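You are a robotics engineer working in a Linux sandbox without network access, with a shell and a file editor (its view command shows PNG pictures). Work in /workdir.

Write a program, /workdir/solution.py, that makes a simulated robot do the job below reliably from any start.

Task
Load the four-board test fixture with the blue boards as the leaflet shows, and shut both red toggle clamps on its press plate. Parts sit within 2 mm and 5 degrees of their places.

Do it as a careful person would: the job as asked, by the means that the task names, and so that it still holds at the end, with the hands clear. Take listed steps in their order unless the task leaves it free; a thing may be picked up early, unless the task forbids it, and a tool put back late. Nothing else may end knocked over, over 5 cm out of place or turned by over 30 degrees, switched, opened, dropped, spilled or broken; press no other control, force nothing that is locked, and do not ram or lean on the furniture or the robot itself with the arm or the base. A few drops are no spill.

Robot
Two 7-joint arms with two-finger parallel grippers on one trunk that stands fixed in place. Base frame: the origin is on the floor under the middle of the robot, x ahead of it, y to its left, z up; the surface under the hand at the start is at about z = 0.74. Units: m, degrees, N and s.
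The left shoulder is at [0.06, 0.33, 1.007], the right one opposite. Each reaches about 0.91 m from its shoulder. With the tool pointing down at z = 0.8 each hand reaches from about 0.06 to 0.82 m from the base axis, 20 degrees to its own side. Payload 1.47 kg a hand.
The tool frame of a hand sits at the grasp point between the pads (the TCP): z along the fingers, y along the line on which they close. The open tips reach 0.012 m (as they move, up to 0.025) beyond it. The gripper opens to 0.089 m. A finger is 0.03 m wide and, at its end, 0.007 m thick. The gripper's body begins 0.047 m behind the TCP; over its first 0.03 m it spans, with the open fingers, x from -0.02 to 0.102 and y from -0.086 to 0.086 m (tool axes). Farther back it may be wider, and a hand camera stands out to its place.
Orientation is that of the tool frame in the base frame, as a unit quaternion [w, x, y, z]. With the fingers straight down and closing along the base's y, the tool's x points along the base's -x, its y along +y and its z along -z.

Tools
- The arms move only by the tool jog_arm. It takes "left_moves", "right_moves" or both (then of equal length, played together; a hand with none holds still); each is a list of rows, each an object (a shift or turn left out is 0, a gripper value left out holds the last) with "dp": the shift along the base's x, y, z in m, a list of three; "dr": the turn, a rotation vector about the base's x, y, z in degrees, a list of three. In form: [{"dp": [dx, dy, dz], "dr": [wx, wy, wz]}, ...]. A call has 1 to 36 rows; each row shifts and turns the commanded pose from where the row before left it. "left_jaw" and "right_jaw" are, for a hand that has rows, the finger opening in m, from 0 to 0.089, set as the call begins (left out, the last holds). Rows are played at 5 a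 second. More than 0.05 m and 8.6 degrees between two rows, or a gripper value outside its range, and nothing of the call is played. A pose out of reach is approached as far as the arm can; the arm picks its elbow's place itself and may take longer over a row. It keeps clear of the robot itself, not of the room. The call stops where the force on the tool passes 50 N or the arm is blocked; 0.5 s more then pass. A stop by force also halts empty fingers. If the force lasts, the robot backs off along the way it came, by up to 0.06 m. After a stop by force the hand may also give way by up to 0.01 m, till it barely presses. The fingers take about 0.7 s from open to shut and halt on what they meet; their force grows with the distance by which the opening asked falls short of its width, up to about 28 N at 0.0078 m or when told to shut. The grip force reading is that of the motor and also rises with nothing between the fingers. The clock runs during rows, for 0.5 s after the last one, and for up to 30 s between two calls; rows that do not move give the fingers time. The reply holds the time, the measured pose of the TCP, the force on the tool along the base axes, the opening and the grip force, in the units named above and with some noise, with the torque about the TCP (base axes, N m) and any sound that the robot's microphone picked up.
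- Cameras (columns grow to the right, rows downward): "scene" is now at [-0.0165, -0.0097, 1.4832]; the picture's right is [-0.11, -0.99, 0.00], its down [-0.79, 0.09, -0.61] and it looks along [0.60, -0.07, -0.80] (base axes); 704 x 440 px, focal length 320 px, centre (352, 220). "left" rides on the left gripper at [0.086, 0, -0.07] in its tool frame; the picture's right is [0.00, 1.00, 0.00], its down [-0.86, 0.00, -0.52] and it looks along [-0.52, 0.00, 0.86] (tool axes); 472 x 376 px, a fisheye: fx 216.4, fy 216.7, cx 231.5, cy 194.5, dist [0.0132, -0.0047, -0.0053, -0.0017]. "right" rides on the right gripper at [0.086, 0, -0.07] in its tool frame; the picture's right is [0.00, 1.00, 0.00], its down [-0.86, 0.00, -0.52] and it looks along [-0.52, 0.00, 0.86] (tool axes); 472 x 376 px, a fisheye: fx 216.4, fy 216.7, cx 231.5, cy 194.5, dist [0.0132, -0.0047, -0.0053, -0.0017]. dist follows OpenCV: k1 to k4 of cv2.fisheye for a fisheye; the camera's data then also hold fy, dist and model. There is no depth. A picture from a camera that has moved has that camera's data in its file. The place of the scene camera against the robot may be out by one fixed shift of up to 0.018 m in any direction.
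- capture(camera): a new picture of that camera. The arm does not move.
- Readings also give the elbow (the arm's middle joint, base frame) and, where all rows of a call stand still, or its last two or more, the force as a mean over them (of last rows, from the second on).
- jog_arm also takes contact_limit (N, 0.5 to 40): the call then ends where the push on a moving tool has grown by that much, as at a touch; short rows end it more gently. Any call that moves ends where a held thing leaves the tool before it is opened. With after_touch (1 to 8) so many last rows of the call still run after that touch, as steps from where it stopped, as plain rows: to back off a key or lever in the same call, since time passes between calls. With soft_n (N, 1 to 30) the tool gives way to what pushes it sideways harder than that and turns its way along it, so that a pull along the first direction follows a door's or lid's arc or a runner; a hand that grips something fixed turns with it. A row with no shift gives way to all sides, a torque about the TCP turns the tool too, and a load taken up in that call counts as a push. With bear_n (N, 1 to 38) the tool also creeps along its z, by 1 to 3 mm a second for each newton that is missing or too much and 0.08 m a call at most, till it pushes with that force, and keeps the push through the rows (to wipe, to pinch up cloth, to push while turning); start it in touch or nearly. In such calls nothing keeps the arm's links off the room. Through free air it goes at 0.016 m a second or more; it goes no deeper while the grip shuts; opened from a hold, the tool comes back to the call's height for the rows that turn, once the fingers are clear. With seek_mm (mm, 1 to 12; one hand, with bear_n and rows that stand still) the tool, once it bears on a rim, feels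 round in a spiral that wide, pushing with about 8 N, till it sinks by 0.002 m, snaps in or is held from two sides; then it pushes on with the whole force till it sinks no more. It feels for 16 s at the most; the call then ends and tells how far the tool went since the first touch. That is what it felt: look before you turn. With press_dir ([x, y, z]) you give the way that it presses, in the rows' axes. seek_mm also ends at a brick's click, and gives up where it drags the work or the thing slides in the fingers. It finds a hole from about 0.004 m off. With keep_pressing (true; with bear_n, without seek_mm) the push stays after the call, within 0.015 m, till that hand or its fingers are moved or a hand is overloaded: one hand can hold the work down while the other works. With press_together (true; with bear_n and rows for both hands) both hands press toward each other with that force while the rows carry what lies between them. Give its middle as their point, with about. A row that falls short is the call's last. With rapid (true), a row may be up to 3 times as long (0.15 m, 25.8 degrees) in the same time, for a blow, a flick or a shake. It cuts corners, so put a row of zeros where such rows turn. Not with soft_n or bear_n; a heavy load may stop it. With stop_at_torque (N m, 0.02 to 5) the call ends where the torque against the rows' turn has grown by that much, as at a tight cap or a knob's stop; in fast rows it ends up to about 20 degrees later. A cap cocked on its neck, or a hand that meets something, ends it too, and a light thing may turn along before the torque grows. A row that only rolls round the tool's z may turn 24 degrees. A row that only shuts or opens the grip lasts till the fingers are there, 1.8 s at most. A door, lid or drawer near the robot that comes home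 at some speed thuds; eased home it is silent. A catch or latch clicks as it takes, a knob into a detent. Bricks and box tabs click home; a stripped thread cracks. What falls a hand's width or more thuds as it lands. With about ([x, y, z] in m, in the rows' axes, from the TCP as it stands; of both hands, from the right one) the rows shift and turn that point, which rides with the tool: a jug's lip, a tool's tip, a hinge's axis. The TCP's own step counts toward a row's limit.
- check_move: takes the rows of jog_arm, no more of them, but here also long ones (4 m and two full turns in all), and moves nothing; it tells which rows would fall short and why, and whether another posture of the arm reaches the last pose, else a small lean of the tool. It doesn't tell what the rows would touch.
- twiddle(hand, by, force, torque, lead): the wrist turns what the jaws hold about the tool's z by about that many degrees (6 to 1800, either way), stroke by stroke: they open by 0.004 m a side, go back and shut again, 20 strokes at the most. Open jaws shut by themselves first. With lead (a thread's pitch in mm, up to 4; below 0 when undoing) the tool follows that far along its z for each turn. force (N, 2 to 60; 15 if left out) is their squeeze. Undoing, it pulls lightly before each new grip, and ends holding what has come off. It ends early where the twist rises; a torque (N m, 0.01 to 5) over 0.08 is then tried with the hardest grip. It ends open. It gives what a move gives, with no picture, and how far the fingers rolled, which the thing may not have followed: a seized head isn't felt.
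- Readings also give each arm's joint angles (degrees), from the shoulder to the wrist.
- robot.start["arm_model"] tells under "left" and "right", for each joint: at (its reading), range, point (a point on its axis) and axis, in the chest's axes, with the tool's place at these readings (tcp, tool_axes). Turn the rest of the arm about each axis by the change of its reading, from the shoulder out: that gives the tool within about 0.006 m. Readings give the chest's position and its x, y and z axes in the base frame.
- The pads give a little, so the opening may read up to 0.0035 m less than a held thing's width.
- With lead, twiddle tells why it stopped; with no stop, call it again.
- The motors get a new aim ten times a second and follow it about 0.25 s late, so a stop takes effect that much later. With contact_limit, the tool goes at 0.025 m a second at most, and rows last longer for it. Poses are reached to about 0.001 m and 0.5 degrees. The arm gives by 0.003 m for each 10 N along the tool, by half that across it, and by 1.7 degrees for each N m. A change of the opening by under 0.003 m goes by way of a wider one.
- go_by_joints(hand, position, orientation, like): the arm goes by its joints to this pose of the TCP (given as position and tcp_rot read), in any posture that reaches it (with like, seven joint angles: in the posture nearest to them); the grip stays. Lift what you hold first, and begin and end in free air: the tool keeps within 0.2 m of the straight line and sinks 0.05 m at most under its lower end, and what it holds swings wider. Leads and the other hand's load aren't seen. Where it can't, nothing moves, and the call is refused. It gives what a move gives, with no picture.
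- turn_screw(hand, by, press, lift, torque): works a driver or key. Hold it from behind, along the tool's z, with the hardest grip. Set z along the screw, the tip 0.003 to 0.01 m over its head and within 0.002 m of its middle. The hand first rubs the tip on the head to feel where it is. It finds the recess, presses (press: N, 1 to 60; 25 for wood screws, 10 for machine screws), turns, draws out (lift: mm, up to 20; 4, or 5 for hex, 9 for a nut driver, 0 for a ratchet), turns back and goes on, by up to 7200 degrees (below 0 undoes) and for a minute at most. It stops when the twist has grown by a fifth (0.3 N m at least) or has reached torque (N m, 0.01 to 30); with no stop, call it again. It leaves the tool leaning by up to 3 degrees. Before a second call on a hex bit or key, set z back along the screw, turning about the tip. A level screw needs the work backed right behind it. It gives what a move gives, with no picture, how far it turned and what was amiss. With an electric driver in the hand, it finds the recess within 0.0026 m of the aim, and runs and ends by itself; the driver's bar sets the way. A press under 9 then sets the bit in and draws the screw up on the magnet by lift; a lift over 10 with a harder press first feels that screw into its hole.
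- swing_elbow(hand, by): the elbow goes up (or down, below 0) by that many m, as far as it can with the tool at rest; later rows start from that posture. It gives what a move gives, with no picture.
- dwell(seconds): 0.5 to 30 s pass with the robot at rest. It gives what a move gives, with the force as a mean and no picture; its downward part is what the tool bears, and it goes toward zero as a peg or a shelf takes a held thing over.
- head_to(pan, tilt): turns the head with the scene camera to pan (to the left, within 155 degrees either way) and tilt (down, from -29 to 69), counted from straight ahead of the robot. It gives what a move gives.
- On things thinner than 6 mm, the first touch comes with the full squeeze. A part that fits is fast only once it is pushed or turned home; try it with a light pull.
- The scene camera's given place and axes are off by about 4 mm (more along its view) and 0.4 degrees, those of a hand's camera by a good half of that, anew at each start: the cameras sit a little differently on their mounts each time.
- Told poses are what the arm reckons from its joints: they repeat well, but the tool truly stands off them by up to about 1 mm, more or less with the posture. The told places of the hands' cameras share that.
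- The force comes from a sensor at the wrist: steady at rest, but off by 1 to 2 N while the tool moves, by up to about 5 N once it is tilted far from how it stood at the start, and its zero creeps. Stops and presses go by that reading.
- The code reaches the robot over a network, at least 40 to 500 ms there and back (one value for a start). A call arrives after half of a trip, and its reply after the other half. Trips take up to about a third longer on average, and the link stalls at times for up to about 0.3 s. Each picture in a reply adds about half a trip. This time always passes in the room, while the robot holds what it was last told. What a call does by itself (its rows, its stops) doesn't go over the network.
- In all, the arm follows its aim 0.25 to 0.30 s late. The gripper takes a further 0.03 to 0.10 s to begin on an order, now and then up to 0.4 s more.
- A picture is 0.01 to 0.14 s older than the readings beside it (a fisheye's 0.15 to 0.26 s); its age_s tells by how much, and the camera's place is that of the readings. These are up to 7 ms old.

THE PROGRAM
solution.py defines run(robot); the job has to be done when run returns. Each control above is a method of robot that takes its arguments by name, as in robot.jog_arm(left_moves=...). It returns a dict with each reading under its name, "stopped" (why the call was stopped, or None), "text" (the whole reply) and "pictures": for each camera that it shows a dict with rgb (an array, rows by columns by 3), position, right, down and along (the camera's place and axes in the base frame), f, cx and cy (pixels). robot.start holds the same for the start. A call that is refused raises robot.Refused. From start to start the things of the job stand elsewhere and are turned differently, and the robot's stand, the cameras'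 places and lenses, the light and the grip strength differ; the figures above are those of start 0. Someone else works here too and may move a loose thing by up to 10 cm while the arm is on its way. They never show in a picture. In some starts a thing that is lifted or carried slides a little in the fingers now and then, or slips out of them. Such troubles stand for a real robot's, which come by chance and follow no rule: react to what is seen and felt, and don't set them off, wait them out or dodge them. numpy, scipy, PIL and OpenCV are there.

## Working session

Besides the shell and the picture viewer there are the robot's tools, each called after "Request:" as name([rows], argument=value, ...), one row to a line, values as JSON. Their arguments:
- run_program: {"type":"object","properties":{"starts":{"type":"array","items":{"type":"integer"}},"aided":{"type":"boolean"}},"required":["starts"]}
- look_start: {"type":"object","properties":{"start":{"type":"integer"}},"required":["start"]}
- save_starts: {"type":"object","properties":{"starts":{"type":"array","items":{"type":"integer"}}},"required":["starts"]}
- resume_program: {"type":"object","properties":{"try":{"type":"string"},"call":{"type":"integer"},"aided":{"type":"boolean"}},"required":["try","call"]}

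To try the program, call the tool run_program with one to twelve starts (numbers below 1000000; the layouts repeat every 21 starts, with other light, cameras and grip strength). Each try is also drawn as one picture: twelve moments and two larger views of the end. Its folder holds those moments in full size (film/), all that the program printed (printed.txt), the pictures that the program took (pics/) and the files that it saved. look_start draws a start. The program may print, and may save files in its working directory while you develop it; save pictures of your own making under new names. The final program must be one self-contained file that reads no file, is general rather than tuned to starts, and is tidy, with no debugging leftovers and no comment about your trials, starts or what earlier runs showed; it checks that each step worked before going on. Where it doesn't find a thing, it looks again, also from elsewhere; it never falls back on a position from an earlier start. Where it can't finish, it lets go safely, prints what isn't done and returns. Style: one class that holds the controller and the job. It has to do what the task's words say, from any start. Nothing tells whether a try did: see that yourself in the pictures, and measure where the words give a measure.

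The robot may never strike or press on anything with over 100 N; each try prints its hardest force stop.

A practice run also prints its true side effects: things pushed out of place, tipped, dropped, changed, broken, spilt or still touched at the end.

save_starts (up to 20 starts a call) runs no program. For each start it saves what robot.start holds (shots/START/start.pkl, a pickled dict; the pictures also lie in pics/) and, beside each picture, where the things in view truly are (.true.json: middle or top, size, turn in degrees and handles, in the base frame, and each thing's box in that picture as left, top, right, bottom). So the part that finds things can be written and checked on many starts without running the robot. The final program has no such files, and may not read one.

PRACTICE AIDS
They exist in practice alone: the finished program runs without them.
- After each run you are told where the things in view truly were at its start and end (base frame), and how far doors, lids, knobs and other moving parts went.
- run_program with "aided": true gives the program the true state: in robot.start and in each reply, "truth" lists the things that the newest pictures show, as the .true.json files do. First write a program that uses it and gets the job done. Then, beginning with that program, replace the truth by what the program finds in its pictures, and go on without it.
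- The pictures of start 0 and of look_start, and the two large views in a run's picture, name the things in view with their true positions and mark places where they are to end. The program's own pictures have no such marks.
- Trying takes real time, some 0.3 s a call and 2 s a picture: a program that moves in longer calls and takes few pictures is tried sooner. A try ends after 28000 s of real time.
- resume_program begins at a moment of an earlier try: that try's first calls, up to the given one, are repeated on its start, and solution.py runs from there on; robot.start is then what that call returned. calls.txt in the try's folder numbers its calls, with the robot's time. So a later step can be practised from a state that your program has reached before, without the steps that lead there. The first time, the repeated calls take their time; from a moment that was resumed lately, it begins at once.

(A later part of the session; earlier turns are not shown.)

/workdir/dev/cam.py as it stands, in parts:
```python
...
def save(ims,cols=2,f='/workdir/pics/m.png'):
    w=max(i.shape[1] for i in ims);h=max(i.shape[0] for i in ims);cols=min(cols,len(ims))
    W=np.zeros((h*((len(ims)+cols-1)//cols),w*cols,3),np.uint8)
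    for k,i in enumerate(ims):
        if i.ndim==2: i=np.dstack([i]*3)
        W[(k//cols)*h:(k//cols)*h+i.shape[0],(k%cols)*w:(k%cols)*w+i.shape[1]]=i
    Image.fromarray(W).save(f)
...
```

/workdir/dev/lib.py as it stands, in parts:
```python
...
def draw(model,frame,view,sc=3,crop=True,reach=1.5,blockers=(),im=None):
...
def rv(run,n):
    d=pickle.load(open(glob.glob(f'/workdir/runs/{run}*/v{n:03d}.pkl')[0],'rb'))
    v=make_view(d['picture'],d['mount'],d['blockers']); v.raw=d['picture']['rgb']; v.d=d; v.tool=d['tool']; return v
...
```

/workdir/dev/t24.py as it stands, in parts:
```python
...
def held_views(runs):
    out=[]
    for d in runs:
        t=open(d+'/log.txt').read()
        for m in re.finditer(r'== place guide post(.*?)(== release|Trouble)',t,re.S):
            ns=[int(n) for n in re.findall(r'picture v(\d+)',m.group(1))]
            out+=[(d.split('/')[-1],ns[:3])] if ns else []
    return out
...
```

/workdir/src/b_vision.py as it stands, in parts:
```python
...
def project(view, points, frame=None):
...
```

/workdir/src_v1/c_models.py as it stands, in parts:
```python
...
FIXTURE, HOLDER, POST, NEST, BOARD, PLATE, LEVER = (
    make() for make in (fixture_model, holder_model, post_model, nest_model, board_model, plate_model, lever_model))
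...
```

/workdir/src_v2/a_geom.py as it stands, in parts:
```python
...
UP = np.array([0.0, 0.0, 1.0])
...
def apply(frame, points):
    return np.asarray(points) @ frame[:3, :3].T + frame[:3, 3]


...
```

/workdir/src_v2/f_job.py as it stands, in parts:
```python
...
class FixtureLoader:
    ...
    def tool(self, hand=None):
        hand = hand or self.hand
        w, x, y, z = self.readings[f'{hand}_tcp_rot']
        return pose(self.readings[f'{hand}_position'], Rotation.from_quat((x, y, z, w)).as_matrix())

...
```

```bash
cd /workdir && sed -n 470,930p src/f_job.py
```

```text
    def inspect(self):
        """Checks anew what is in the fixture; a press plate that lies on it amiss is laid aside first."""
        for plate in filter(self.on_fixture, self.known(PLATE)):
            if gap(plate.frame, self.fixture @ PLATE.seats[0])[0] < 0.006:
                self.confirm_seats([plate])
            if plate.seat is None and self.known(PLATE):
                self.shift_to(plate, self.free_spots(plate)[:60:4])
        if not self.lost and not any(map(self.on_fixture, self.known(PLATE))):
            self.confirm_seats([thing for thing in self.known(NEST) + self.known(BOARD) if any(
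                gap(thing.frame, self.fixture @ seat)[0] < 0.005 for seat in thing.model.seats)])
        self.inspected = not self.lost

    # ---- planning a grasp

    def holds(self, hand, model, frames, offsets, usable=True):
        """The tool's poses for each pose, grasp and spin of the part, and what each costs the arm over the offsets."""
        tools = np.array([[[frame @ spin @ grasp.tool for spin in model.spins] for grasp in model.grasps]
                          for frame in frames])
        flat = tools.reshape(-1, 4, 4)
        slant = np.degrees(np.arccos(np.clip(-flat[:, 2, 2], -1, 1)))
        tips = [[(x * 0.015, y * (grasp.opening / 2 + 0.007), finger_reach(grasp.opening), 1) for x in SIDES for y in SIDES]
                for grasp in model.grasps]
        above = np.einsum('fgsk,gtk->fgst', tools[..., 2, :], tips).min(3) > self.fixture[2, 3] - FIXTURE_HEIGHT
        strain = np.where((slant < 66) & (above & usable).ravel(), 0, np.inf)
        for offset in (np.zeros(3), *offsets):
            able = np.isfinite(strain)
            if able.any():
                further = solve(self.arm(hand), shift(*self.fixture[:3, :3] @ offset) @ flat[able])[1]
                strain[able] = np.maximum(strain[able], further)
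        return tools, (strain + (slant / 50) ** 2).reshape(tools.shape[:3])

    def plan(self, thing, goals, entry):
        """The best hand and grasp for taking the thing to one of the goals; None if there is none."""
        model, options, best = thing.model, [], None
        for hand in HANDS:
            room = self.room(hand, thing)
            takes, take_cost = self.holds(hand, model, [thing.frame], [HOVER * UP])
            gives, give_cost = self.holds(hand, model, goals, entry, np.isfinite(take_cost.min(2, keepdims=True)))
            costs = take_cost.min(2) + give_cost.min(2) + [grasp.cost for grasp in model.grasps] + 0.4 * (hand != self.hand)
            options += [SimpleNamespace(cost=costs[g, k], hand=hand, room=room, goal=g, thing=thing, grasp=model.grasps[k],
                                        takes=(takes[0, k], take_cost[0, k]), gives=(gives[g, k], give_cost[g, k]))
                        for g, k in np.argwhere(np.isfinite(costs))]
        for option in sorted(options, key=lambda option: option.cost):
            if best and option.cost >= best.cost:
                break
            self.detail(option, thing, entry)
            if (option.cost < (best.cost if best else np.inf)
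                    and self.way(option.hand, option.exit[-1], option.before, option.grasp.width, thing, option.in_hand)
                    and self.way(option.hand, self.tool(option.hand), option.above, option.grasp.opening)):
                best = option
        return best

    def detail(self, option, thing, entry):
        """Chooses an option's poses at both ends, and adds to its cost for coming near other things."""
        model, body, room = thing.model, gripper(option.grasp.opening), option.room
        steps = [shift(*self.fixture[:3, :3] @ offset) for offset in entry]

        def easiest(tools, strains, steps):
            spares = [min(clearance(step @ tool, body, room) for step in steps) if np.isfinite(strain) else 0
                      for tool, strain in zip(tools, strains)]
            costs = strains - strains.min() + [tightness(spare) for spare in spares]
            option.cost += costs.min()
            return tools[costs.argmin()]

        option.take = easiest(*option.takes, [shift(), shift(z=HOVER / 2)] if model is POST else [shift()])
        option.give = easiest(*option.gives, [shift(), *steps])
        option.before, option.in_hand = steps[0] @ option.give, inverse(option.grasp.tool)
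        option.cost += (gap(self.tool(option.hand), option.take)[1] + gap(option.take, option.give)[1]) / 400
        if not np.isfinite(option.cost):
            return
        x, y, _ = apply(inverse(self.fixture), thing.frame[:3, 3])
        between_clamps = (model is NEST or model is PLATE) and abs(x) < 0.02 and y > -0.085
        if between_clamps or (model is POST and lean(thing.frame) < 45):
            way = UP
        else:
            way, spare = way_out(option.take, gripper(option.grasp.opening, placed(option.in_hand, model.bulk)), room, HOVER)
            option.cost += min(tightness(spare), 3) + 0.3 * np.linalg.norm(way[:2])
        option.cost += tightness(way_out(option.take, body, room, HOVER, [way])[1])
        option.above = shift(*way * HOVER) @ option.take
        option.exit = [option.above]
        if between_clamps:
            front, over = (self.fixture @ model.seats[0] @ shift(*offset) for offset in model.entry)
            raised = shift(z=max(0, over[2, 3] - thing.frame[2, 3]) / 2) @ thing.frame
            option.exit = [frame @ inverse(option.in_hand) for frame in (raised, over @ shift(y=min(y, 0)), front)]
            option.cost += solve(self.arm(option.hand), option.exit)[1].max()

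    # ---- picking and placing

    def relocate(self, thing):
        """Measures a loose thing anew from close by."""
        view = self.capture()
        frame = self.measure(thing, view, LOOSE, 0.01, [turn('z', a) for a in (-4, 0, 4, 176, 180, 184)])
        if frame is None:
            self.lose(thing)
            self.spot(view, [thing.model])
            raise RuntimeError(f'the {thing.model.name} is no longer where it was')
        lowest = underside(frame, solid(thing.model.bulk))
        thing.frame = shift(z=max(0, self.fixture[2, 3] - FIXTURE_HEIGHT - lowest)) @ frame

    def pick(self, plan):
        """Goes over the thing and takes it up; False if it lies too differently for the plan."""
        thing, name = plan.thing, plan.thing.model.name
        thing.frame = plan.take @ plan.in_hand
        self.use(plan.hand)
        self.travel(plan.above, plan.grasp.opening)
        if thing.model is not POST:
            self.relocate(thing)
        take = thing.frame @ inverse(plan.in_hand)
        above = take @ inverse(plan.take) @ plan.above
        if (gap(take, plan.take)[0] > 0.012 or gap(take, plan.take)[1] > 8
                or clearance(take, gripper(plan.grasp.opening), self.room(self.hand, thing)) < 0.0005):
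            return False
        if self.move(blend(take, above, 0.75), take, step=0.005, contact_limit=6):
            if gap(self.tool(), take)[0] > 0.004:
                self.move(above)
                raise RuntimeError(f'the fingers met something on the way to the {name}')
            self.move(shift(z=0.0015) @ self.tool())
        self.set_jaw(0)
        if not -0.0045 < self.width() - plan.grasp.width < 0.0025:
            self.set_jaw(plan.grasp.opening)
            self.move(above)
            self.lose(thing)
            raise RuntimeError(f'the fingers missed the {name}')
        thing.in_hand = inverse(self.tool()) @ thing.frame
        thing.in_hand[1, 3] = plan.in_hand[1, 3]
        thing.grasp, thing.seat, self.held = plan.grasp, None, thing
        way_off = [above] if len(plan.exit) == 1 else [tool @ plan.in_hand @ inverse(thing.in_hand) for tool in plan.exit]
        if self.move(*way_off, step=0.005, contact_limit=20):
            self.move(take, step=0.005, contact_limit=8)
            self.release()
            raise RuntimeError(f'the {name} is stuck')
        if thing.model is POST and lean(thing.frame) > 45 and plan.grasp.width < POST_LENGTH:
            self.look_at_post_end()
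        return True

    def look_at_held(self):
        """A picture, and from it how the held thing sits in the fingers, in which it may have slid and swung."""
        thing, view = self.held, self.capture()
        if thing.model is not POST:
            changes = [inverse(thing.frame) @ shift(z=-sag) @ self.tool() @ turn('y', swing) @ thing.in_hand
                       for sag in (0, 0.005, 0.01, 0.015) for swing in (-6, 0, 6)]
            frame = self.measure(thing, view, IN_HAND, 0.005, changes)
            if frame is not None:
                thing.frame, thing.in_hand = frame, inverse(self.tool()) @ frame
        return view

    def look_at_post_end(self):
        """Sees how a post that was taken up lying sits in the fingers, and which of its ends shows."""
        thing, view = self.held, self.capture()
        pinch = shift(z=apply(inverse(thing.in_hand), finger_reach(0) * UP)[2])
        guesses = [thing.frame @ pinch @ turn('x', skew) @ inverse(pinch) @ shift(z=slide)
                   for skew in range(-6, 7, 2) for slide in np.linspace(-0.012, 0.012, 17)]
        best = max((settle(POST, [guess @ flip for guess in guesses], [view], 1e-4, PINCHED, (), 4, (3, 2, 2, 1.5))
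                    for flip in (shift(), END_FOR_END)), key=lambda found: found.count)
        if best.quality > 0.55:
            thing.frame, thing.in_hand = best.frame, inverse(self.tool()) @ best.frame

    def aim(self, seat):
        """The pose of the held thing's seat, measured along with the thing in one picture."""
        return self.tool_for(self.seats_in(self.held.model, self.look_at_held())[seat]) @ self.held.in_hand

    def tool_for(self, goal):
        """The tool's pose that brings the held thing to this pose; a post may stand turned any way."""
        if self.held.model is POST:
            goal = goal @ turn('z', heading(inverse(goal) @ self.tool() @ self.held.in_hand))
        return goal @ inverse(self.held.in_hand)

    def lower(self, goal):
        """Lowers the held thing to the goal; whether it went home."""
        thing = self.held
        step, force = (0.0012, 8) if thing.model is POST else (0.003, 6)
        self.move(self.tool_for(goal @ shift(z=-0.0007)), step=step, contact_limit=force)
        self.look_at_held()
        short = thing.frame[2, 3] - goal[2, 3]
        if thing.model is POST:
            return short < 0.005 or self.held_by_bush()
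        return short < (0.0045 if thing.model is BOARD else 0.0025)

    def held_by_bush(self):
        """Whether the post is held from the side: if it has slid in the fingers, it is home early."""
        down = self.tool()
        raised = shift(z=0.003) @ down
        self.move(raised)
        before = self.force()
        stopped = self.move(raised @ shift(y=0.004), step=0.001, contact_limit=4)
        inside = bool(stopped or (before - self.force()) @ raised[:3, 1] > 2)
        self.move(raised, *[down] * inside, step=0.003)
        return inside

    def centre(self, goal):
        """Slides the held thing, which is home but has some play, to the middle of its seat."""
        for _ in range(3):
            miss = (goal - self.tool() @ self.held.in_hand)[:2, 3]
            if np.linalg.norm(miss) < 0.0006 or self.move(shift(*miss) @ self.aims[self.hand], contact_limit=4):
                break

    def place(self, plan, seat):
        """Lines the held thing up over its seat, lowers it home, lets go and checks how it sits."""
        thing, model = plan.thing, plan.thing.model
        self.travel(plan.before @ plan.in_hand @ inverse(thing.in_hand))
        goal = self.aim(seat)
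        outside, over = (self.tool_for(goal @ shift(*offset)) for offset in model.entry)
        home = False
        if not self.move(outside, over, step=0.005, contact_limit=8):
            for trial in TRIALS:
                goal = self.aim(seat) @ trial
                over = self.tool_for(goal @ shift(*model.entry[-1]))
                self.move(over, step=0.005, contact_limit=8)
                home = self.lower(goal)
                if home:
                    break
                self.move(over, step=0.01)
        if not home:
            self.move(outside, step=0.01)
            raise RuntimeError(f'the {model.name} does not go home')
        if model is PLATE:
            self.centre(goal)
        self.release()
        if model is POST:
            thing.frame, thing.seat = self.fixture @ model.seats[seat], seat
            if not (self.shows_post(thing, self.capture())
                    or self.shows_post(thing, self.look_at(post_middle(thing.frame), 0.2, [self.hand], slant=40))):
                self.lose(thing)
                raise RuntimeError('the guide post was not seen in its bush')
        elif not self.check_seat(thing, self.capture()) or thing.seat is None:
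            raise RuntimeError(f'the {model.name} was not seen to sit right')

    def release(self):
        """Opens the fingers a little and lifts them off."""
        thing, self.held = self.held, None
        thing.frame = self.tool() @ thing.in_hand
        self.set_jaw(thing.grasp.opening)
        tool, room = self.tool(), self.room(self.hand, thing)
        way = way_out(tool, gripper(thing.grasp.opening), room, HOVER, open_exits(self.arm(), tool))[0]
        self.move(shift(*way * HOVER) @ self.aims[self.hand], step=0.015)

    def free_spots(self, thing):
        """Poses on the bench where the thing would lie clear of everything, the nearest first."""
        room = solid(placed(self.fixture, STATION[1:]) + self.clamps() + self.bulks(thing))
        body = solid(placed(shift(), thing.model.bulk, 0.025), wire=True)
        rest = min(thing.model.rests, key=lambda rest: abs(lean(rest) - lean(thing.frame)))
        spots = [self.fixture @ shift(x, y, -FIXTURE_HEIGHT) @ turn('z', angle) @ rest
                 for x in np.arange(-0.48, 0.43, 0.06) for y in np.arange(-0.3, 0.01, 0.06) for angle in range(0, 360, 45)]
        spots.sort(key=lambda spot: gap(spot, thing.frame)[0] + gap(spot, thing.frame)[1] / 1500)
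        return [spot for spot in spots if clearance(spot, body, room) > 0]

    def lay(self, spot):
        """Lays the held thing on this spot of the bench."""
        self.travel(shift(z=0.025) @ spot @ inverse(self.held.in_hand))
        self.look_at_held()
        self.move(self.tool_for(shift(z=-0.001) @ spot), step=0.003, contact_limit=5)
        self.release()

    def put_down(self):
        """Lays the held thing on the nearest free spot that the hand can reach, else on what is under it."""
        thing, body = self.held, gripper(self.held.grasp.opening)
        thing.frame, room = self.tool() @ thing.in_hand, self.room(self.hand)
        for spot in self.free_spots(thing)[:200]:
            tool = self.tool_for(spot)
            if (np.isfinite(solve(self.arm(), [tool])[1][0]) and clearance(tool, body, room) > 0.002
                    and self.way(self.hand, self.tool(), shift(z=0.025) @ tool, self.width(), thing, thing.in_hand)):
                return self.lay(tool @ thing.in_hand)
        self.move(shift(z=BENCH_HEIGHT - thing.frame[2, 3]) @ self.tool(), step=0.005, contact_limit=5)
        return self.release()

    def shift_to(self, thing, spots):
        """Moves the thing to one of these spots on the bench."""
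        for _ in range(3):
            plan = self.plan(thing, spots, [(0, 0, 0.025)]) if spots else None
            if plan is None:
                break
            if self.pick(plan):
                return self.lay(plan.give @ plan.in_hand)
        self.lose(thing)
        raise RuntimeError(f'there is no way to grasp the {thing.model.name}')

    def shift_nearer(self, thing, goals):
        """Lays a thing that no single grasp can bring to its seat on a spot from where one can."""
        was, spots = thing.frame, []
        for spot in self.free_spots(thing)[:400:3]:
            thing.frame = spot
            onward = self.plan(thing, goals, thing.model.entry)
            if onward:
                spots.append((onward.cost, spot))
            if len(spots) == 24:
                break
        thing.frame = was
        self.shift_to(thing, [spot for cost, spot in spots if cost < min(cost for cost, _ in spots) + 1.2])

    def install(self, model):
        """Brings one more part of this kind to a free seat; one that lies on the fixture goes first."""
        free = [k for k in range(len(model.seats)) if all(thing.seat != k for thing in self.known(model))]
        free = free[:1] if model is POST else free
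        goals = [self.fixture @ model.seats[k] for k in free]
        loose = [thing for thing in self.known(model) if thing.seat is None]
        loose = list(filter(self.on_fixture, loose)) or loose
        if not loose:
            raise RuntimeError(f'no {model.name} was found')
        for _ in range(3):
            plans = [plan for plan in (self.plan(thing, goals, model.entry) for thing in loose) if plan]
            if not plans:
                return self.shift_nearer(loose[0], goals)
            plan = min(plans, key=lambda plan: plan.cost)
            if self.pick(plan):
                return self.place(plan, free[plan.goal])
            loose = [plan.thing]
        raise RuntimeError(f'the {model.name} cannot be grasped')

    # ---- the clamps

    def lever_angle(self, side, view):
        """How far open the view shows the clamp's lever; None if it does not show."""
        fits = [fit(LEVER, self.fixture @ lever_frame(side, angle), [view], (0.001, 0.001, 0.001, 1, 8, 0.01))
                for angle in range(0, 70, 6)]
        best = max(fits, key=lambda found: found.count)
        return self.swing_of(side, best.frame) if best.count >= 12 else None

    def swing_of(self, side, frame):
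        """The angle of a lever whose grip is at this pose."""
        x, _, z = apply(inverse(self.fixture @ lever_frame(side, 0)) @ frame, 0.068 * UP)
        return np.degrees(np.arctan2(x, z))

    def arc(self, side, grasp, first, last, step=2.5):
        """The tool's poses as it swings a lever from one angle to another."""
        angles = np.linspace(first, last, int(abs(last - first) / step) + 2)
        return [self.fixture @ lever_frame(side, angle) @ grasp.tool for angle in angles]

    def plan_lever(self, side):
        options = []
        for hand in HANDS:
            room = self.room(hand, lever=side)
            for grasp in LEVER.grasps:
                ends = self.arc(side, grasp, self.levers[side], -4, 90)
                strain = solve(self.arm(hand), ends + [tool @ shift(z=-HOVER) for tool in ends])[1].max()
                cost = strain + tightness(clearance(ends[0], gripper(grasp.opening), room))
                options.append((cost + sum((180 - lean(tool)) ** 2 for tool in ends) / 4000, hand, grasp, ends[0]))
        for cost, hand, grasp, take in sorted(options, key=lambda option: option[0]):
            if np.isfinite(cost) and self.way(hand, self.tool(hand), take @ shift(z=-HOVER), grasp.opening):
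                return hand, grasp
        raise RuntimeError('a clamp is out of reach')

    def shut(self, side):
        """Takes the clamp's lever between the fingers and swings it upright, till it clicks and is at its stop."""
        hand, grasp = self.plan_lever(side)
        self.use(hand)
        take, *swing = self.arc(side, grasp, self.levers[side], min(self.levers[side], 8))
        self.travel(take @ shift(z=-HOVER), grasp.opening)
        self.heard, reached = '', None
        if not self.move(take, step=0.005, contact_limit=6):
            self.set_jaw(0)
            if abs(self.width() - grasp.width) < 0.004 and not self.play(swing, contact_limit=30):
                for force in (12, 25):
                    self.play(self.arc(side, grasp, self.swing_of(side, self.aims[hand] @ inverse(grasp.tool)), -12, 1.5),
                              contact_limit=force)
                    reached = self.swing_of(side, self.tool() @ inverse(grasp.tool))
                    if 'click' in self.heard:
                        break
                self.move(self.arc(side, grasp, reached + 1, reached + 1)[0])
            self.set_jaw(grasp.opening)
        self.move(self.aims[hand] @ shift(z=-HOVER), step=0.015)
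        seen = self.lever_angle(side, self.capture())
        if reached is None or not ('click' in self.heard or reached < -3):
            self.levers[side] = max(1, next(angle for angle in (reached, seen, self.levers[side]) if angle is not None))
            raise RuntimeError('a clamp did not shut')
        self.levers[side] = 0

    # ---- the job

    def survey(self):
        """Parks both hands, finds the fixture, and learns how each hand's camera sits."""
        self.use(None)
        if self.fixture is None:
            for hand in HANDS:
                self.reset_posture(hand)
            self.find_leaflet([self.find_fixture()])
        for hand, models in (('left', [NEST]), ('right', [HOLDER, PLATE, BOARD])):
            if hand not in self.fixture_by:
                self.overviews[hand] = self.calibrate(hand)
                self.find_leaflet(self.overviews[hand])
                for view in self.overviews[hand]:
                    self.spot(view)
                for model in models:
                    self.search(model)

    def survey_posts(self):
        """Measures the posts in their holder from three sides; the pictures later show where one has fallen."""
        holder = self.known(HOLDER)[0]
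        views = self.look_round(blend(holder.frame, self.fixture @ POST.seats[1], 0.35)[:3, 3], 0.24, 35, ['right'])
        found = views and settle(HOLDER, [holder.frame], views, 0.012, STANDING, self.clamps())
        if not found or found.quality < 0.5:
            self.things = [thing for thing in self.things if thing.model not in (HOLDER, POST)]
            raise RuntimeError('the post holder does not show clearly')
        holder.frame = found.frame
        for post, socket in zip(self.known(POST), SOCKETS):
            post.frame = fit(POST, holder.frame @ socket, views, UPRIGHT, blockers=self.screens(post)).frame
        self.references = views + self.overviews['right']

    def unfinished(self):
        """The kinds of parts that are not all in their seats, in the leaflet's order."""
        return [model for model in PARTS if sum(thing.seat is not None for thing in self.known(model)) < model.count]

    def step(self):
        """Does the next thing that is to be done; False if nothing is left."""
        model = next(iter(self.unfinished()), None)
        missing = next((model for model in PARTS if len(self.known(model)) < model.count), None)
        if self.held:
            self.put_down()
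        elif len(self.fixture_by) < len(HANDS):
            self.survey()
        elif self.known(HOLDER) and not self.references:
            self.survey_posts()
        elif missing:
            if missing is POST and self.known(HOLDER):
                self.search_post()
            else:
                self.search(HOLDER if missing is POST else missing)
            if len(self.known(missing)) < missing.count:
                raise RuntimeError(f'a {missing.name} was not found')
        elif not self.inspected:
            self.inspect()
        elif model:
            self.install(model)
            self.inspected = model is not BOARD or self.unfinished()[0] is BOARD
        elif any(self.levers.values()):
            self.shut(max(SIDES, key=lambda side: (self.levers[side] > 0, HANDS[side > 0] == self.hand)))
        else:
            self.use(None)
            return False
        return True

    def run(self):
        for _ in range(MOST_TROUBLES):
            try:
                while self.step():
                    pass
                return print('The fixture is loaded and both clamps are shut.')
            except RuntimeError as trouble:
                print(f'Trouble: {trouble}.')
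                self.inspected = self.fixture is None or not self.unfinished()
        return self.give_up()

    def give_up(self):
        try:
            if self.held:
                self.put_down()
            self.use(None)
        except RuntimeError as trouble:
            print(f'Trouble: {trouble}.')
        left = [f'{model.name} not in place' for model in self.unfinished()]
        left += [f'{HANDS[side > 0]} clamp not shut' for side, angle in self.levers.items() if angle]
        print('Not done:', '; '.join(left or ['hands not parked']))


def run(robot):
    FixtureLoader(robot).run()
```

```bash
cd /workdir && cat dev/debug.py dev/lib.py dev/inj3.py dev/build.sh dev/log.sh dev/post_log.sh dev/ov.py
```

```text
# ================================================================== development hooks
import pickle as _pk, time as _tm, traceback as _tb
np.set_printoptions(precision=4, suppress=True, linewidth=200)
_fit, _settle = fit, settle
_L = SimpleNamespace(n=0, calls=0, quiet=0, fits=[], file=open('log.txt', 'w'))
_print = print


def log(*a):
    _print(*a, file=_L.file, flush=True)


def print(*a):
    log(*a)
    _print(f'#{_L.calls}', *a)



def _show(f):
    return f'{np.round(f[:3, 3] * 1e3, 1)} yaw {heading(f):.2f} lean {lean(f):.2f}'


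def _note(model, found, views, blockers, before):
    ns = [getattr(v, 'n', -1) for v in views]
    d = inverse(before) @ found.frame
    log(f'      fit {model.name} v{ns} q{found.quality:.2f} n{found.count} {_show(found.frame)} moved {np.round(d[:3, 3] * 1e3, 1)} {np.round(rotation_between(np.eye(4), d), 1)}')
    _L.fits.append((model.name, ns, found.frame, found.quality, list(blockers)))


def fit(model, frame, views, freedom, reaches=(4, 3, 2, 1.5), blockers=(), mount_freedom=None):
    found = _fit(model, frame, views, freedom, reaches, blockers, mount_freedom)
    if not _L.quiet and model is not LEVER:
        _note(model, found, views, blockers, frame)
        if mount_freedom:
            log('      mount', np.round(found.mount[:3, 3] * 1e3, 2), np.round(rotation_between(np.eye(4), found.mount), 2))
    return found


def settle(model, guesses, views, radius, freedom, blockers=(), *a, **k):
    _L.quiet += 1
    found = _settle(model, guesses, views, radius, freedom, blockers, *a, **k)
    _L.quiet -= 1
    _note(model, found, views, blockers, min(guesses, key=lambda g: gap(g, found.frame)[1]))
    return found


class Debug(FixtureLoader):
    def call(self, control, **a):
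        reply = super().call(control, **a)
        _L.calls += 1
        if control != 'capture':
            h = self.hand or a.get('hand', 'left')
            rows = a.get(h + '_moves', [])
            opts = {k: v for k, v in a.items() if 'moves' not in k and k not in ('position', 'orientation', 'like')}
            log(f"  #{_L.calls} t{reply['time']:.1f} {control[:3]} {h[0]} r{len(rows)} {opts} -> {np.round(np.array(reply[h + '_position']) * 1e3, 1)} w{reply[h + '_grip_width'] * 1e3:.1f} F{reply[h + '_contact_force']} j{np.round(reply[h + '_joint angles']).astype(int)}"
                  + (f" STOP {reply['stopped']}" if reply['stopped'] else '')
                  + ''.join(f' {k}={v}' for k, v in reply.items() if k not in self.robot.start and k not in ('stopped', 'truth') and not any(w in k for w in ('torque', 'mean force', 'allow'))))
        return reply

    def play(self, poses, jaw=None, **k):
        r = super().play(poses, jaw, **k)
        if not r:
            log(f'      off {np.round((self.tool()[:3, 3] - poses[-1][:3, 3]) * 1e3, 1)} {np.round(rotation_between(poses[-1], self.tool()), 1)}')
        return r

    def view_of(self, camera, picture):
        view = super().view_of(camera, picture)
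        _L.n += 1
        view.n = _L.n
        log(f'  #{_L.calls} picture v{view.n} {camera}')
        _pk.dump(dict(picture=picture, camera=camera, mount=self.mounts[camera], blockers=view.blockers, tool=self.tool(camera) if camera != 'scene' else None,
                      truth=self.readings.get('truth'), held=self.held and (self.held.model.name, self.held.in_hand), fixture=self.fixture, things=[(t.model.name, t.frame, t.seat) for t in self.things]), open(f'v{view.n:03d}.pkl', 'wb'))
        return view

    def plan(self, thing, goals, entry):
        t = _tm.process_time()
        p = super().plan(thing, goals, entry)
        log(f'    plan {thing.model.name} at {_show(thing.frame)}:', p and f'{p.hand} cost {p.cost:.2f} lean {180 - lean(p.take):.0f}/{180 - lean(p.give):.0f} w {p.grasp.width} goal {p.goal}', f'{_tm.process_time() - t:.1f}s')
        return p


def _name(x):
    x = getattr(x, 'thing', x); x = getattr(x, 'model', x)
    return getattr(x, 'name', x if isinstance(x, (str, int)) else '')


def _traced(name):
    def method(self, *a, **k):
        log(f'== {name}', *[_name(x) for x in a[:1]], f'(call {_L.calls})')
        return getattr(FixtureLoader, name)(self, *a, **k)
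    setattr(Debug, name, method)


for _n in ('calibrate', 'search', 'pick', 'place', 'release', 'shut', 'install', 'put_down', 'lay', 'shift_nearer', 'shift_to', 'inspect', 'held_by_bush', 'search_post', 'examine_post', 'look_at_post_end'):
    if hasattr(FixtureLoader, _n):
        _traced(_n)


def run(robot):
    try:
        Debug(robot).run()
    except Exception:
        print(_tb.format_exc())
    _pk.dump(_L.fits, open('fits.pkl', 'wb'))
    print('cpu', _tm.process_time())
import sys,pickle,glob,os,time,json; sys.path.insert(0,'/workdir/dev')
for _f in sorted(glob.glob('/workdir/src/*.py')): exec(compile(open(_f).read(),_f,'exec'))
from cam import save,grid
from base import qmat
np.set_printoptions(precision=4,suppress=True,linewidth=170)
def getview(n,hand,mount=np.eye(4)):
    p=pickle.load(open('runs/'+n+'.pkl','rb')); r=p['reading']
    tool=pose(r[hand+'_position'],qmat(r[hand+'_tcp_rot']))
    v=make_view(p,mount,placed(tool,finger_boxes(r[hand+'_grip_width'])+PALM,0.003)); v.raw=p['rgb']; v.tool=tool; return v
def draw(model,frame,view,sc=3,crop=True,reach=1.5,blockers=(),im=None):
    m=match_edges(model,frame,view,reach,blockers); px=project(view,apply(frame,m.points)); miss=((px-m.pixels)*m.across).sum(1)
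    if im is None: im=cv2.resize((255*np.clip(view.rgb*0.5,0,1)**0.8).astype(np.uint8),None,fx=sc,fy=sc,interpolation=cv2.INTER_CUBIC)
    for p,s,d in zip(px,m.strength,miss):
        c=(0,255,0) if s>0.2 and abs(d)<0.8 else (255,255,0) if s>0.2 else (255,0,0)
        cv2.circle(im,tuple(int(round(((a+.5)*sc-.5)*16)) for a in p),14,c,-1,cv2.LINE_AA,4)
    if crop and len(px):
        g=10 if crop is True else crop
        lo=np.maximum((px.min(0)-g)*sc,0).astype(int); hi=((px.max(0)+g)*sc).astype(int); im=im[lo[1]:hi[1],lo[0]:hi[0]]
    return im
def show(f): return f'{np.round(f[:3,3]*1e3,1)} yaw {heading(f):.2f} lean {lean(f):.2f}'
def wire(view,boxes,sc=2,im=None,col=(0,255,255)):
    if im is None: im=cv2.resize((255*np.clip(view.rgb*0.5,0,1)**0.8).astype(np.uint8),None,fx=sc,fy=sc,interpolation=cv2.INTER_CUBIC)
    for m,h in boxes:
        for i,a in enumerate(CORNERS):
            for b in CORNERS[i+1:]:
                if (a!=b).sum()==1:
                    P=apply(m,(a+np.linspace(0,1,20)[:,None]*(b-a))*h); P=P[apply(inverse(view.frame),P)[:,2]>0.02]
                    if len(P)>1: cv2.polylines(im,[np.clip(((project(view,P)+.5)*sc-.5)*16,-1e6,1e6).astype(np.int32)],False,col,1,cv2.LINE_AA,4)
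    return im
def truth(s):
    th={}
    for c in ['scene','left','right']:
        for t in json.load(open(f'/workdir/shots/{s}/pics/000_{c}.true.json'))['things']: th[(t['name'],tuple(t['centre']))]=t
    return list(th.values())
MODELS={m.name:m for m in (FIXTURE,HOLDER,POST,NEST,BOARD,PLATE,LEVER)}
def rv(run,n):
    d=pickle.load(open(glob.glob(f'/workdir/runs/{run}*/v{n:03d}.pkl')[0],'rb'))
    v=make_view(d['picture'],d['mount'],d['blockers']); v.raw=d['picture']['rgb']; v.d=d; v.tool=d['tool']; return v
def rfits(run): return pickle.load(open(glob.glob(f'/workdir/runs/{run}*/fits.pkl')[0],'rb'))
def overlay(run,n,sc=2):
    v=rv(run,n); im=cv2.resize((255*np.clip(v.rgb*0.5,0,1)**0.8).astype(np.uint8),None,fx=sc,fy=sc,interpolation=cv2.INTER_CUBIC)
    for name,ns,fr,q,bl in rfits(run):
        if ns==[n]: im=draw(MODELS[name],fr,v,sc,False,blockers=bl,im=im)
    cv2.putText(im,str(n),(5,25),0,.8,(255,255,0),2)
    return im
def loader(run,n,start=0,hand=None):
    """A FixtureLoader in the state of saved view n."""
    v=rv(run,n); st=pickle.load(open(f'/workdir/shots/{start}/start.pkl','rb'))
    L=FixtureLoader(SimpleNamespace(start=st)); L.fixture=v.d['fixture']; L.hand=hand or v.d['camera']
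    L.things=[SimpleNamespace(model=MODELS[m],frame=f,seat=s) for m,f,s in v.d['things']]
    L.tools={h:PARKING[h] for h in HANDS}
    if v.tool is not None: L.tools[v.d['camera']]=v.tool
    L.tool=lambda hand=None: L.tools[hand or L.hand]
    return L,v


import zlib as _zl
class Drops(Debug):
    """Drops posts on the way, then lets the job recover."""
    def place(self, plan, seat):
        thing = plan.thing
        if self.drops_left <= 0 or not self.armed or plan.grasp.cost:
            self.armed = True
            return super().place(plan, seat)
        self.drops_left -= 1
        self.armed = False
        goal = plan.before @ plan.in_hand @ inverse(thing.in_hand)
        rows = self.way(self.hand, self.aims[self.hand], goal, self.width(), thing, thing.in_hand)
        if rows is None:
            return super().place(plan, seat)
        n = int(self.rng.uniform(0.05, 1) * len(rows)) + 1
        self.play(rows[:n])
        if self.rng.random() < 0.75:
            a = self.rng.uniform(0, 360)
            t = self.aims[self.hand]
            self.move(shift(*t[:3, 3]) @ turn('z', a) @ turn('x', self.rng.uniform(10, 18)) @ turn('z', -a) @ pose(rotation=t[:3, :3]))
        thing.frame = self.tool() @ thing.in_hand
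        self.held = None
        self.play([self.aims[self.hand]] * 6, thing.grasp.width + 0.012)
        print('DROP', _show(inverse(self.fixture) @ thing.frame))
        self.lose(thing)
        raise RuntimeError('injected drop')

    def call(self, control, **a):
        reply = super().call(control, **a)
        if control == 'capture':
            for t in reply.get('truth', []):
                if 'guide post' in t['name']:
                    log('      TRUTH', t['name'], t['centre'], t['yaw'], t['tilt'])
        return reply

    def note(self, model, frame):
        super().note(model, frame)
        if model is POST:
            log('NOTED', np.round(post_middle(frame), 4), 'way', np.round(frame[:3, 2], 2))

    def step(self):
        if self.fixture is not None and POST not in self.unfinished():
            return False
        return super().step()

    def run(self):
        self.rng = np.random.default_rng(_zl.crc32(np.ascontiguousarray(self.robot.start['pictures']['scene']['rgb']).tobytes()))
        self.drops_left, self.armed = 2, True
        super().run()


MOST_TROUBLES = 6
Debug = Drops
#!/bin/bash
cd /workdir
if [ "$1" = final ]; then cat src/*.py > solution.py; else cat src/*.py dev/debug.py $1 > solution.py; fi
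python -c "import ast;ast.parse(open('solution.py').read())" && wc -l solution.py
#!/bin/bash
# log.sh RUN [from] [to]
sed 's/ \(left\|right\) joints allow.*//; s/ left_mean force.*//; s/STOP stopped in row \([0-9]*\) ([a-z]* hand): /STOP r\1 /' $(ls /workdir/runs/$1*/log.txt /workdir/runs/$1*/printed.txt 2>/dev/null | head -1) | grep -v '^      off' | grep -v '    plan' | awk -v a=${2:-0} -v b=${3:-9999} '/^  #[0-9]+/{n=substr($1,2)+0} n>=a&&n<=b' | sed 's/ j\[[-0-9 ]*\]//; s/  */ /g' | cut -c1-${W:-150}
#!/bin/bash
# post_log.sh RUNDIR : condensed story of the posts
grep -A4000 -m1 'Trouble' runs/$1/log.txt | grep -E 'NOTED|Trouble|fit guide|leant|^== (pick|lay|put|shift_to|held|release)' | grep -v -E 'v\[[0-9]*, [0-9]*, [0-9]*, [0-9]*' | sed 's/ j\[[-0-9 ]*\]//; s/  */ /g; s/ moved.*//; s/ yaw [-0-9.]*//; s/fit guide post //; s/ guide post//; s/== //; s/(call \([0-9]*\))/#\1/; s/\(q[0-9.]* n[0-9]*\) .*/\1/' | cut -c1-70 | uniq | tr '\n' ';' | cut -c1-${W:-1100}; echo
exec(open('/workdir/dev/lib.py').read())
a=sys.argv[1:]; run,sc,cols=a[0],float(a[1]),int(a[2])
save([overlay(run,int(n),sc)[:int(330*sc)] for n in a[3:]],cols)
```

```bash
cd /workdir && ls runs | tail -20; cat runs/018*57/printed.txt | head -40; cat dev/t24.py; cat dev/t25.py
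```

```text
016_start86
016_start95
017_start42
017_start44
017_start46
017_start52
017_start55
017_start57
018_start101
018_start102
018_start103
018_start104
018_start105
018_start106
018_start107
018_start19
018_start31
018_start42
018_start49
018_start57
#29 Trouble: the guide post slipped out of the fingers.
#123 Trouble: the guide post does not go home.
#136 Trouble: the fingers missed the guide post.
#164 Trouble: the fingers missed the guide post.
#194 Trouble: there is no way to grasp the guide post.
#221 Trouble: the fingers missed the guide post.
#248 Trouble: there is no way to grasp the guide post.
#276 Trouble: the fingers missed the guide post.
#298 Trouble: there is no way to grasp the guide post.
#326 Trouble: the fingers missed the guide post.
#360 Trouble: there is no way to grasp the guide post.
#387 Trouble: the fingers missed the guide post.
#388 Trouble: the left hand did not get there: it fell short.
#408 Trouble: there is no way to grasp the guide post.
#435 Trouble: the fingers missed the guide post.
#456 Trouble: there is no way to grasp the guide post.
#457 Not done: guide post not in place; probe nest not in place; board not in place; press plate not in place; left clamp not shut; right clamp not shut
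#457 cpu 407.190321678
exec(open('/workdir/dev/lib.py').read())
import re
def held_views(runs):
    out=[]
    for d in runs:
        t=open(d+'/log.txt').read()
        for m in re.finditer(r'== place guide post(.*?)(== release|Trouble)',t,re.S):
            ns=[int(n) for n in re.findall(r'picture v(\d+)',m.group(1))]
            out+=[(d.split('/')[-1],ns[:3])] if ns else []
    return out
def guesses(frame):
    return [frame@shift(z=0.055)@turn('y',swing)@shift(z=-0.055-slide) for slide in np.arange(-0.002,0.0201,0.002) for swing in np.arange(-9,9.1,1.5)]
def measure(v,fr):
    return settle(POST,guesses(fr),[v],1e-4,(0.001,0.0004,0.001,0.2,0.7,0.01),(),6,(2,2,1.5))
if __name__=='__main__':
    t0=time.time()
    for r,ns in held_views(sorted(glob.glob('runs/018*'))+['runs/017_start57']):
        o=f'{r} '
        for n in ns:
            v=rv(r,n)
            if not v.d['held']: continue
            fr=v.tool@v.d['held'][1]; f=measure(v,fr); d=inverse(fr)@f.frame
            o+=f'| v{n} t{np.degrees(np.arccos(unit(apply(inverse(fr),v.frame[:3,3])-.04*UP)[2])):.0f} q{f.quality:.2f} n{f.count} {np.round(d[:3,3]*1e3,1)} {rotation_between(np.eye(4),d)[1]:.1f} '
        print(re.sub(' +',' ',o))
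    print(time.time()-t0)
exec(open('/workdir/dev/lib.py').read())
import re
# all examine_post cases with their views, old fit, and truth if any
cases=[]
for d in sorted(glob.glob('runs/01[4578]*')):
    r=d.split('/')[-1]; t=open(d+'/log.txt').read()
    for m in re.finditer(r'== examine_post[^\n]*\n(.*?)fit guide post v\[([0-9, ]+)\] q([0-9.]+)',t,re.S):
        if '==' in m.group(1): continue
        ns=[int(n) for n in m.group(2).split(',')]
        T=re.findall(r'TRUTH guide post \[([^\]]*)\] (\S+) (\S+)',m.group(1))
        fr=[f for name,n2,f,q,bl in rfits(r) if n2==ns and name=='guide post'][0]
        bl=[bl for name,n2,f,q,bl in rfits(r) if n2==ns and name=='guide post'][0]
        T=sorted([(np.linalg.norm(np.array(eval(c))-post_middle(fr)),eval(c),float(y),float(tl)) for c,y,tl in T])
        cases.append((r,ns,fr,bl,float(m.group(3)),T[0] if T else None))
pickle.dump(cases,open('dev/examine_cases.pkl','wb'))
for r,ns,fr,bl,q,T in cases:
    print(r,ns[0],f'q{q}',np.round(post_middle(fr)*1e3),f'lean {lean(fr):.0f} head {np.degrees(np.arctan2(fr[1,2],fr[0,2])):.0f}',T and (round(T[0]*1e3,1),T[2],T[3]))
```

```bash
cd /workdir && ls runs/018_start57 | grep -v pkl | head; ls runs/018_start57/film | head -20; W=190 dev/log.sh 018_start57 20 66 | cut -c1-190
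```

```text
calls.txt
film
film.png
log.txt
pics
printed.txt
solution.py
00_0s.png
01_40s.png
02_83s.png
03_166s.png
04_239s.png
05_338s.png
06_497s.png
07_707s.png
08_997s.png
09_1229s.png
10_1454s.png
11_1655s.png
 #20 picture v8 right
 #21 t61.2 jog r r22 {'right_jaw': 0.089} -> [ 753.4 -335.5 865.4] w88.8 F[-0.1, 0.2, -0.1]
 #22 picture v9 right
 #23 t68.4 jog r r29 {'right_jaw': 0.089} -> [ 715.6 -303.2 873. ] w88.8 F[-0.1, 0.0, 0.2]
 #24 picture v10 right
 fit post holder v[8, 9, 10] q0.90 n166 [ 808.7 -301. 740.6] yaw 89.75 lean 0.05 moved [ 2.3 -0.9 0.6] [ 0. 0. -0.2]
 fit guide post v[8, 9, 10] q0.75 n147 [ 808.3 -326.2 744.6] yaw 89.75 lean 0.04 moved [-0.2 0.2 0. ] [ 0. 0. -0.]
 fit guide post v[8, 9, 10] q0.75 n146 [ 808.5 -276.4 744.6] yaw 89.75 lean 0.05 moved [-0.4 0.2 -0. ] [0. 0. 0.]
== install guide post (call 24)
== pick guide post (call 24)
 #25 t72.4 jog r r7 {'right_jaw': 0.026} -> [ 802.9 -330.5 860.9] w25.6 F[0.0, -0.1, 0.1]
 #26 t75.6 jog r r12 {'contact_limit': 6} -> [ 803.1 -330.8 816.5] w25.6 F[-0.4, 0.4, 0.2]
 #27 t77.1 jog r r2 {'right_jaw': 0} -> [ 803.3 -331.1 816.6] w10.0 F[0.1, 0.0, 0.1]
 #28 t80.0 jog r r11 {'contact_limit': 20} -> [ 803.4 -330.8 861.4] w10.0 F[-0.2, 0.4, -0.5]
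== place guide post (call 28)
 #29 t82.9 jog r r36 {} -> [ 790. -330.5 916.8] w0.0 F[-0.2, 0.2, 0.3] STOP r10 the held thing left the tool; the commanded pose is now the measured one stopped in row 10 (right hand)=the he
Trouble: the guide post slipped out of the fingers.
== search_post (call 29)
 #30 t91.1 jog r r36 {'right_jaw': 0.089} -> [ 790.7 -330.7 917.1] w88.8 F[0.0, 0.2, -0.1]
 #31 t93.4 jog r r8 {'right_jaw': 0.089} -> [ 741.3 -217.9 899.9] w88.8 F[-0.2, 0.2, 0.0]
 #32 picture v11 right
 #33 t100.0 jog r r27 {'right_jaw': 0.089} -> [ 753.5 -335.5 866. ] w88.8 F[-0.2, 0.0, 0.2]
 #34 picture v12 right
 #35 t108.2 jog r r35 {'right_jaw': 0.089} -> [ 716.1 -303. 873.6] w88.8 F[0.0, -0.1, 0.0]
 #36 picture v13 right
 #37 t115.0 jog r r28 {'right_jaw': 0.089} -> [644.1 -19.6 951.8] w88.8 F[-0.2, 0.0, 0.0]
 #38 picture v14 right
 #39 t119.0 jog r r14 {'right_jaw': 0.089} -> [659.6 -38.3 894.1] w88.8 F[0.0, 0.1, 0.2]
 #40 picture v15 right
 #41 t123.0 jog r r14 {'right_jaw': 0.089} -> [662.1 -20.4 937.6] w88.8 F[0.0, 0.2, 0.1]
 #42 picture v16 right
 fit guide post v[11, 12, 13, 14, 15, 16] q0.13 n38 [ 808.8 -326.5 744.5] yaw 89.75 lean 0.05 moved [-0.5 -0.2 -0. ] [ 0. -0. -0.]
 fit guide post v[11, 12, 13, 14, 15, 16] q0.24 n78 [741.5 105. 764.5] yaw -90.32 lean 0.00 moved [-0.1 -0.1 0. ] [ 0. -0. -0.]
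 fit guide post v[11, 12, 13, 14, 15, 16] q0.21 n78 [ 741. -107.3 764.5] yaw -90.32 lean 0.01 moved [0.2 0.5 0. ] [-0. -0. 0.]
== examine_post (call 42)
 #43 t139.5 jog r r36 {'right_jaw': 0.089} -> [662.2 -20.5 937. ] w88.8 F[0.0, 0.3, 0.1]
 #44 t144.2 jog r r20 {'right_jaw': 0.089} -> [ 626.6 -314.6 807.7] w88.8 F[-0.2, 0.2, 0.0]
 #45 picture v17 right
 #46 t153.2 jog r r36 {'right_jaw': 0.089} -> [ 587.1 -350.5 835.4] w88.8 F[0.0, 0.3, 0.1]
 #47 t154.1 jog r r1 {'right_jaw': 0.089} -> [ 587.2 -350.6 835.7] w88.8 F[0.0, 0.2, 0.1]
 #48 picture v18 right
 #49 t160.2 jog r r22 {'right_jaw': 0.089} -> [ 594.9 -348.2 836.9] w88.8 F[0.0, 0.3, -0.1]
 #50 picture v19 right
 fit guide post v[17, 18, 19] q0.60 n113 [ 589.5 -314.7 741.7] yaw -80.72 lean 87.80 moved [ 3.3 -9.3 -7.6] [ 1.4 -2.2 0. ]
== inspect (call 50)
== install guide post (call 50)
== pick guide post (call 50)
 #51 t165.9 jog r r14 {'right_jaw': 0.026} -> [ 803.2 -281.3 862.2] w25.6 F[0.1, 0.2, 0.2]
 #52 t169.1 jog r r12 {'contact_limit': 6} -> [ 803.8 -280.6 816.7] w25.6 F[-0.2, 0.2, 0.2]
 #53 t170.4 jog r r2 {'right_jaw': 0} -> [ 803.8 -280.7 816.8] w10.0 F[-0.1, 0.0, 0.2]
 #54 t173.4 jog r r11 {'contact_limit': 20} -> [ 803.7 -280.6 861.9] w10.0 F[0.0, 0.1, -0.3]
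== place guide post (call 54)
 #55 t181.5 jog r r36 {} -> [753.1 29.4 888.1] w10.0 F[0.1, 0.0, -0.4]
 #56 t184.4 jog r r11 {} -> [741.7 97.8 884. ] w10.0 F[-0.1, 0.1, -0.4]
 #57 picture v20 right
 fit fixture v[20] q1.00 n32 [688. 0.1 782. ] yaw -90.41 lean 0.00 moved [-0.9 -1. 0. ] [ 0. 0. -0.1]
 #58 t186.5 jog r r5 {'contact_limit': 8} -> [740.8 98.1 875.6] w10.0 F[0.0, 0.0, -0.2]
 #59 picture v21 right
 fit fixture v[21] q0.97 n30 [688.6 -0.1 782.1] yaw -90.33 lean 0.01 moved [-0.7 -0.4 0.1] [-0. 0. -0.]
 #60 t188.0 jog r r2 {'contact_limit': 8} -> [740.9 98. 875.8] w10.0 F[0.0, 0.0, -0.4]
 #61 t191.8 jog r r34 {'contact_limit': 8} -> [741.2 98.6 866.9] w10.0 F[0.4, 0.0, 0.9] STOP r16 the force on the tool changed by as much as was asked; the commanded pose now lies on the row
 #62 picture v22 right
== held_by_bush (call 62)
 #63 t193.3 jog r r2 {} -> [741.1 98. 869.7] w10.0 F[-0.2, 0.3, -0.6]
 #64 t195.2 jog r r6 {'contact_limit': 4} -> [744.8 97.4 869.8] w10.0 F[-0.2, 0.0, -0.4]
 #65 t196.6 jog r r3 {} -> [741.3 98.6 869.5] w10.0 F[-0.2, 0.1, -0.4]
 #66 t197.7 jog r r2 {} -> [739.5 98.2 875.1] w10.0 F[0.0, 0.2, -0.6]
```

```bash
cd /workdir && cat > dev/t26.py <<'EOF'
exec(open('/workdir/dev/t24.py').read().split("if __name__")[0])
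def crop(v,fr,sc=5,dots=False):
    im=cv2.resize((255*np.clip(v.rgb*0.5,0,1)**0.8).astype(np.uint8),None,fx=sc,fy=sc,interpolation=cv2.INTER_CUBIC)
    if dots: im=draw(POST,fr,v,sc,False,im=im)
    c=project(v,apply(fr,0.03*UP))
    x,y=((c+.5)*sc).astype(int)
    return im[max(y-62*sc,0):y+62*sc,x-22*sc:x+22*sc]
if __name__=='__main__':
    ims=[]
    for r,n in [('018_start57',20),('018_start57',21),('018_start57',22),('018_start101',0),('018_start103',0),('018_start105',0),('018_start106',0)]:
        if not n: n=held_views(['runs/'+r])[0][1][0]
        v=rv(r,n); ims.append(crop(v,v.tool@v.d['held'][1]))
    save(ims,7)
EOF
python dev/t26.py
```

```text
(no output)
```

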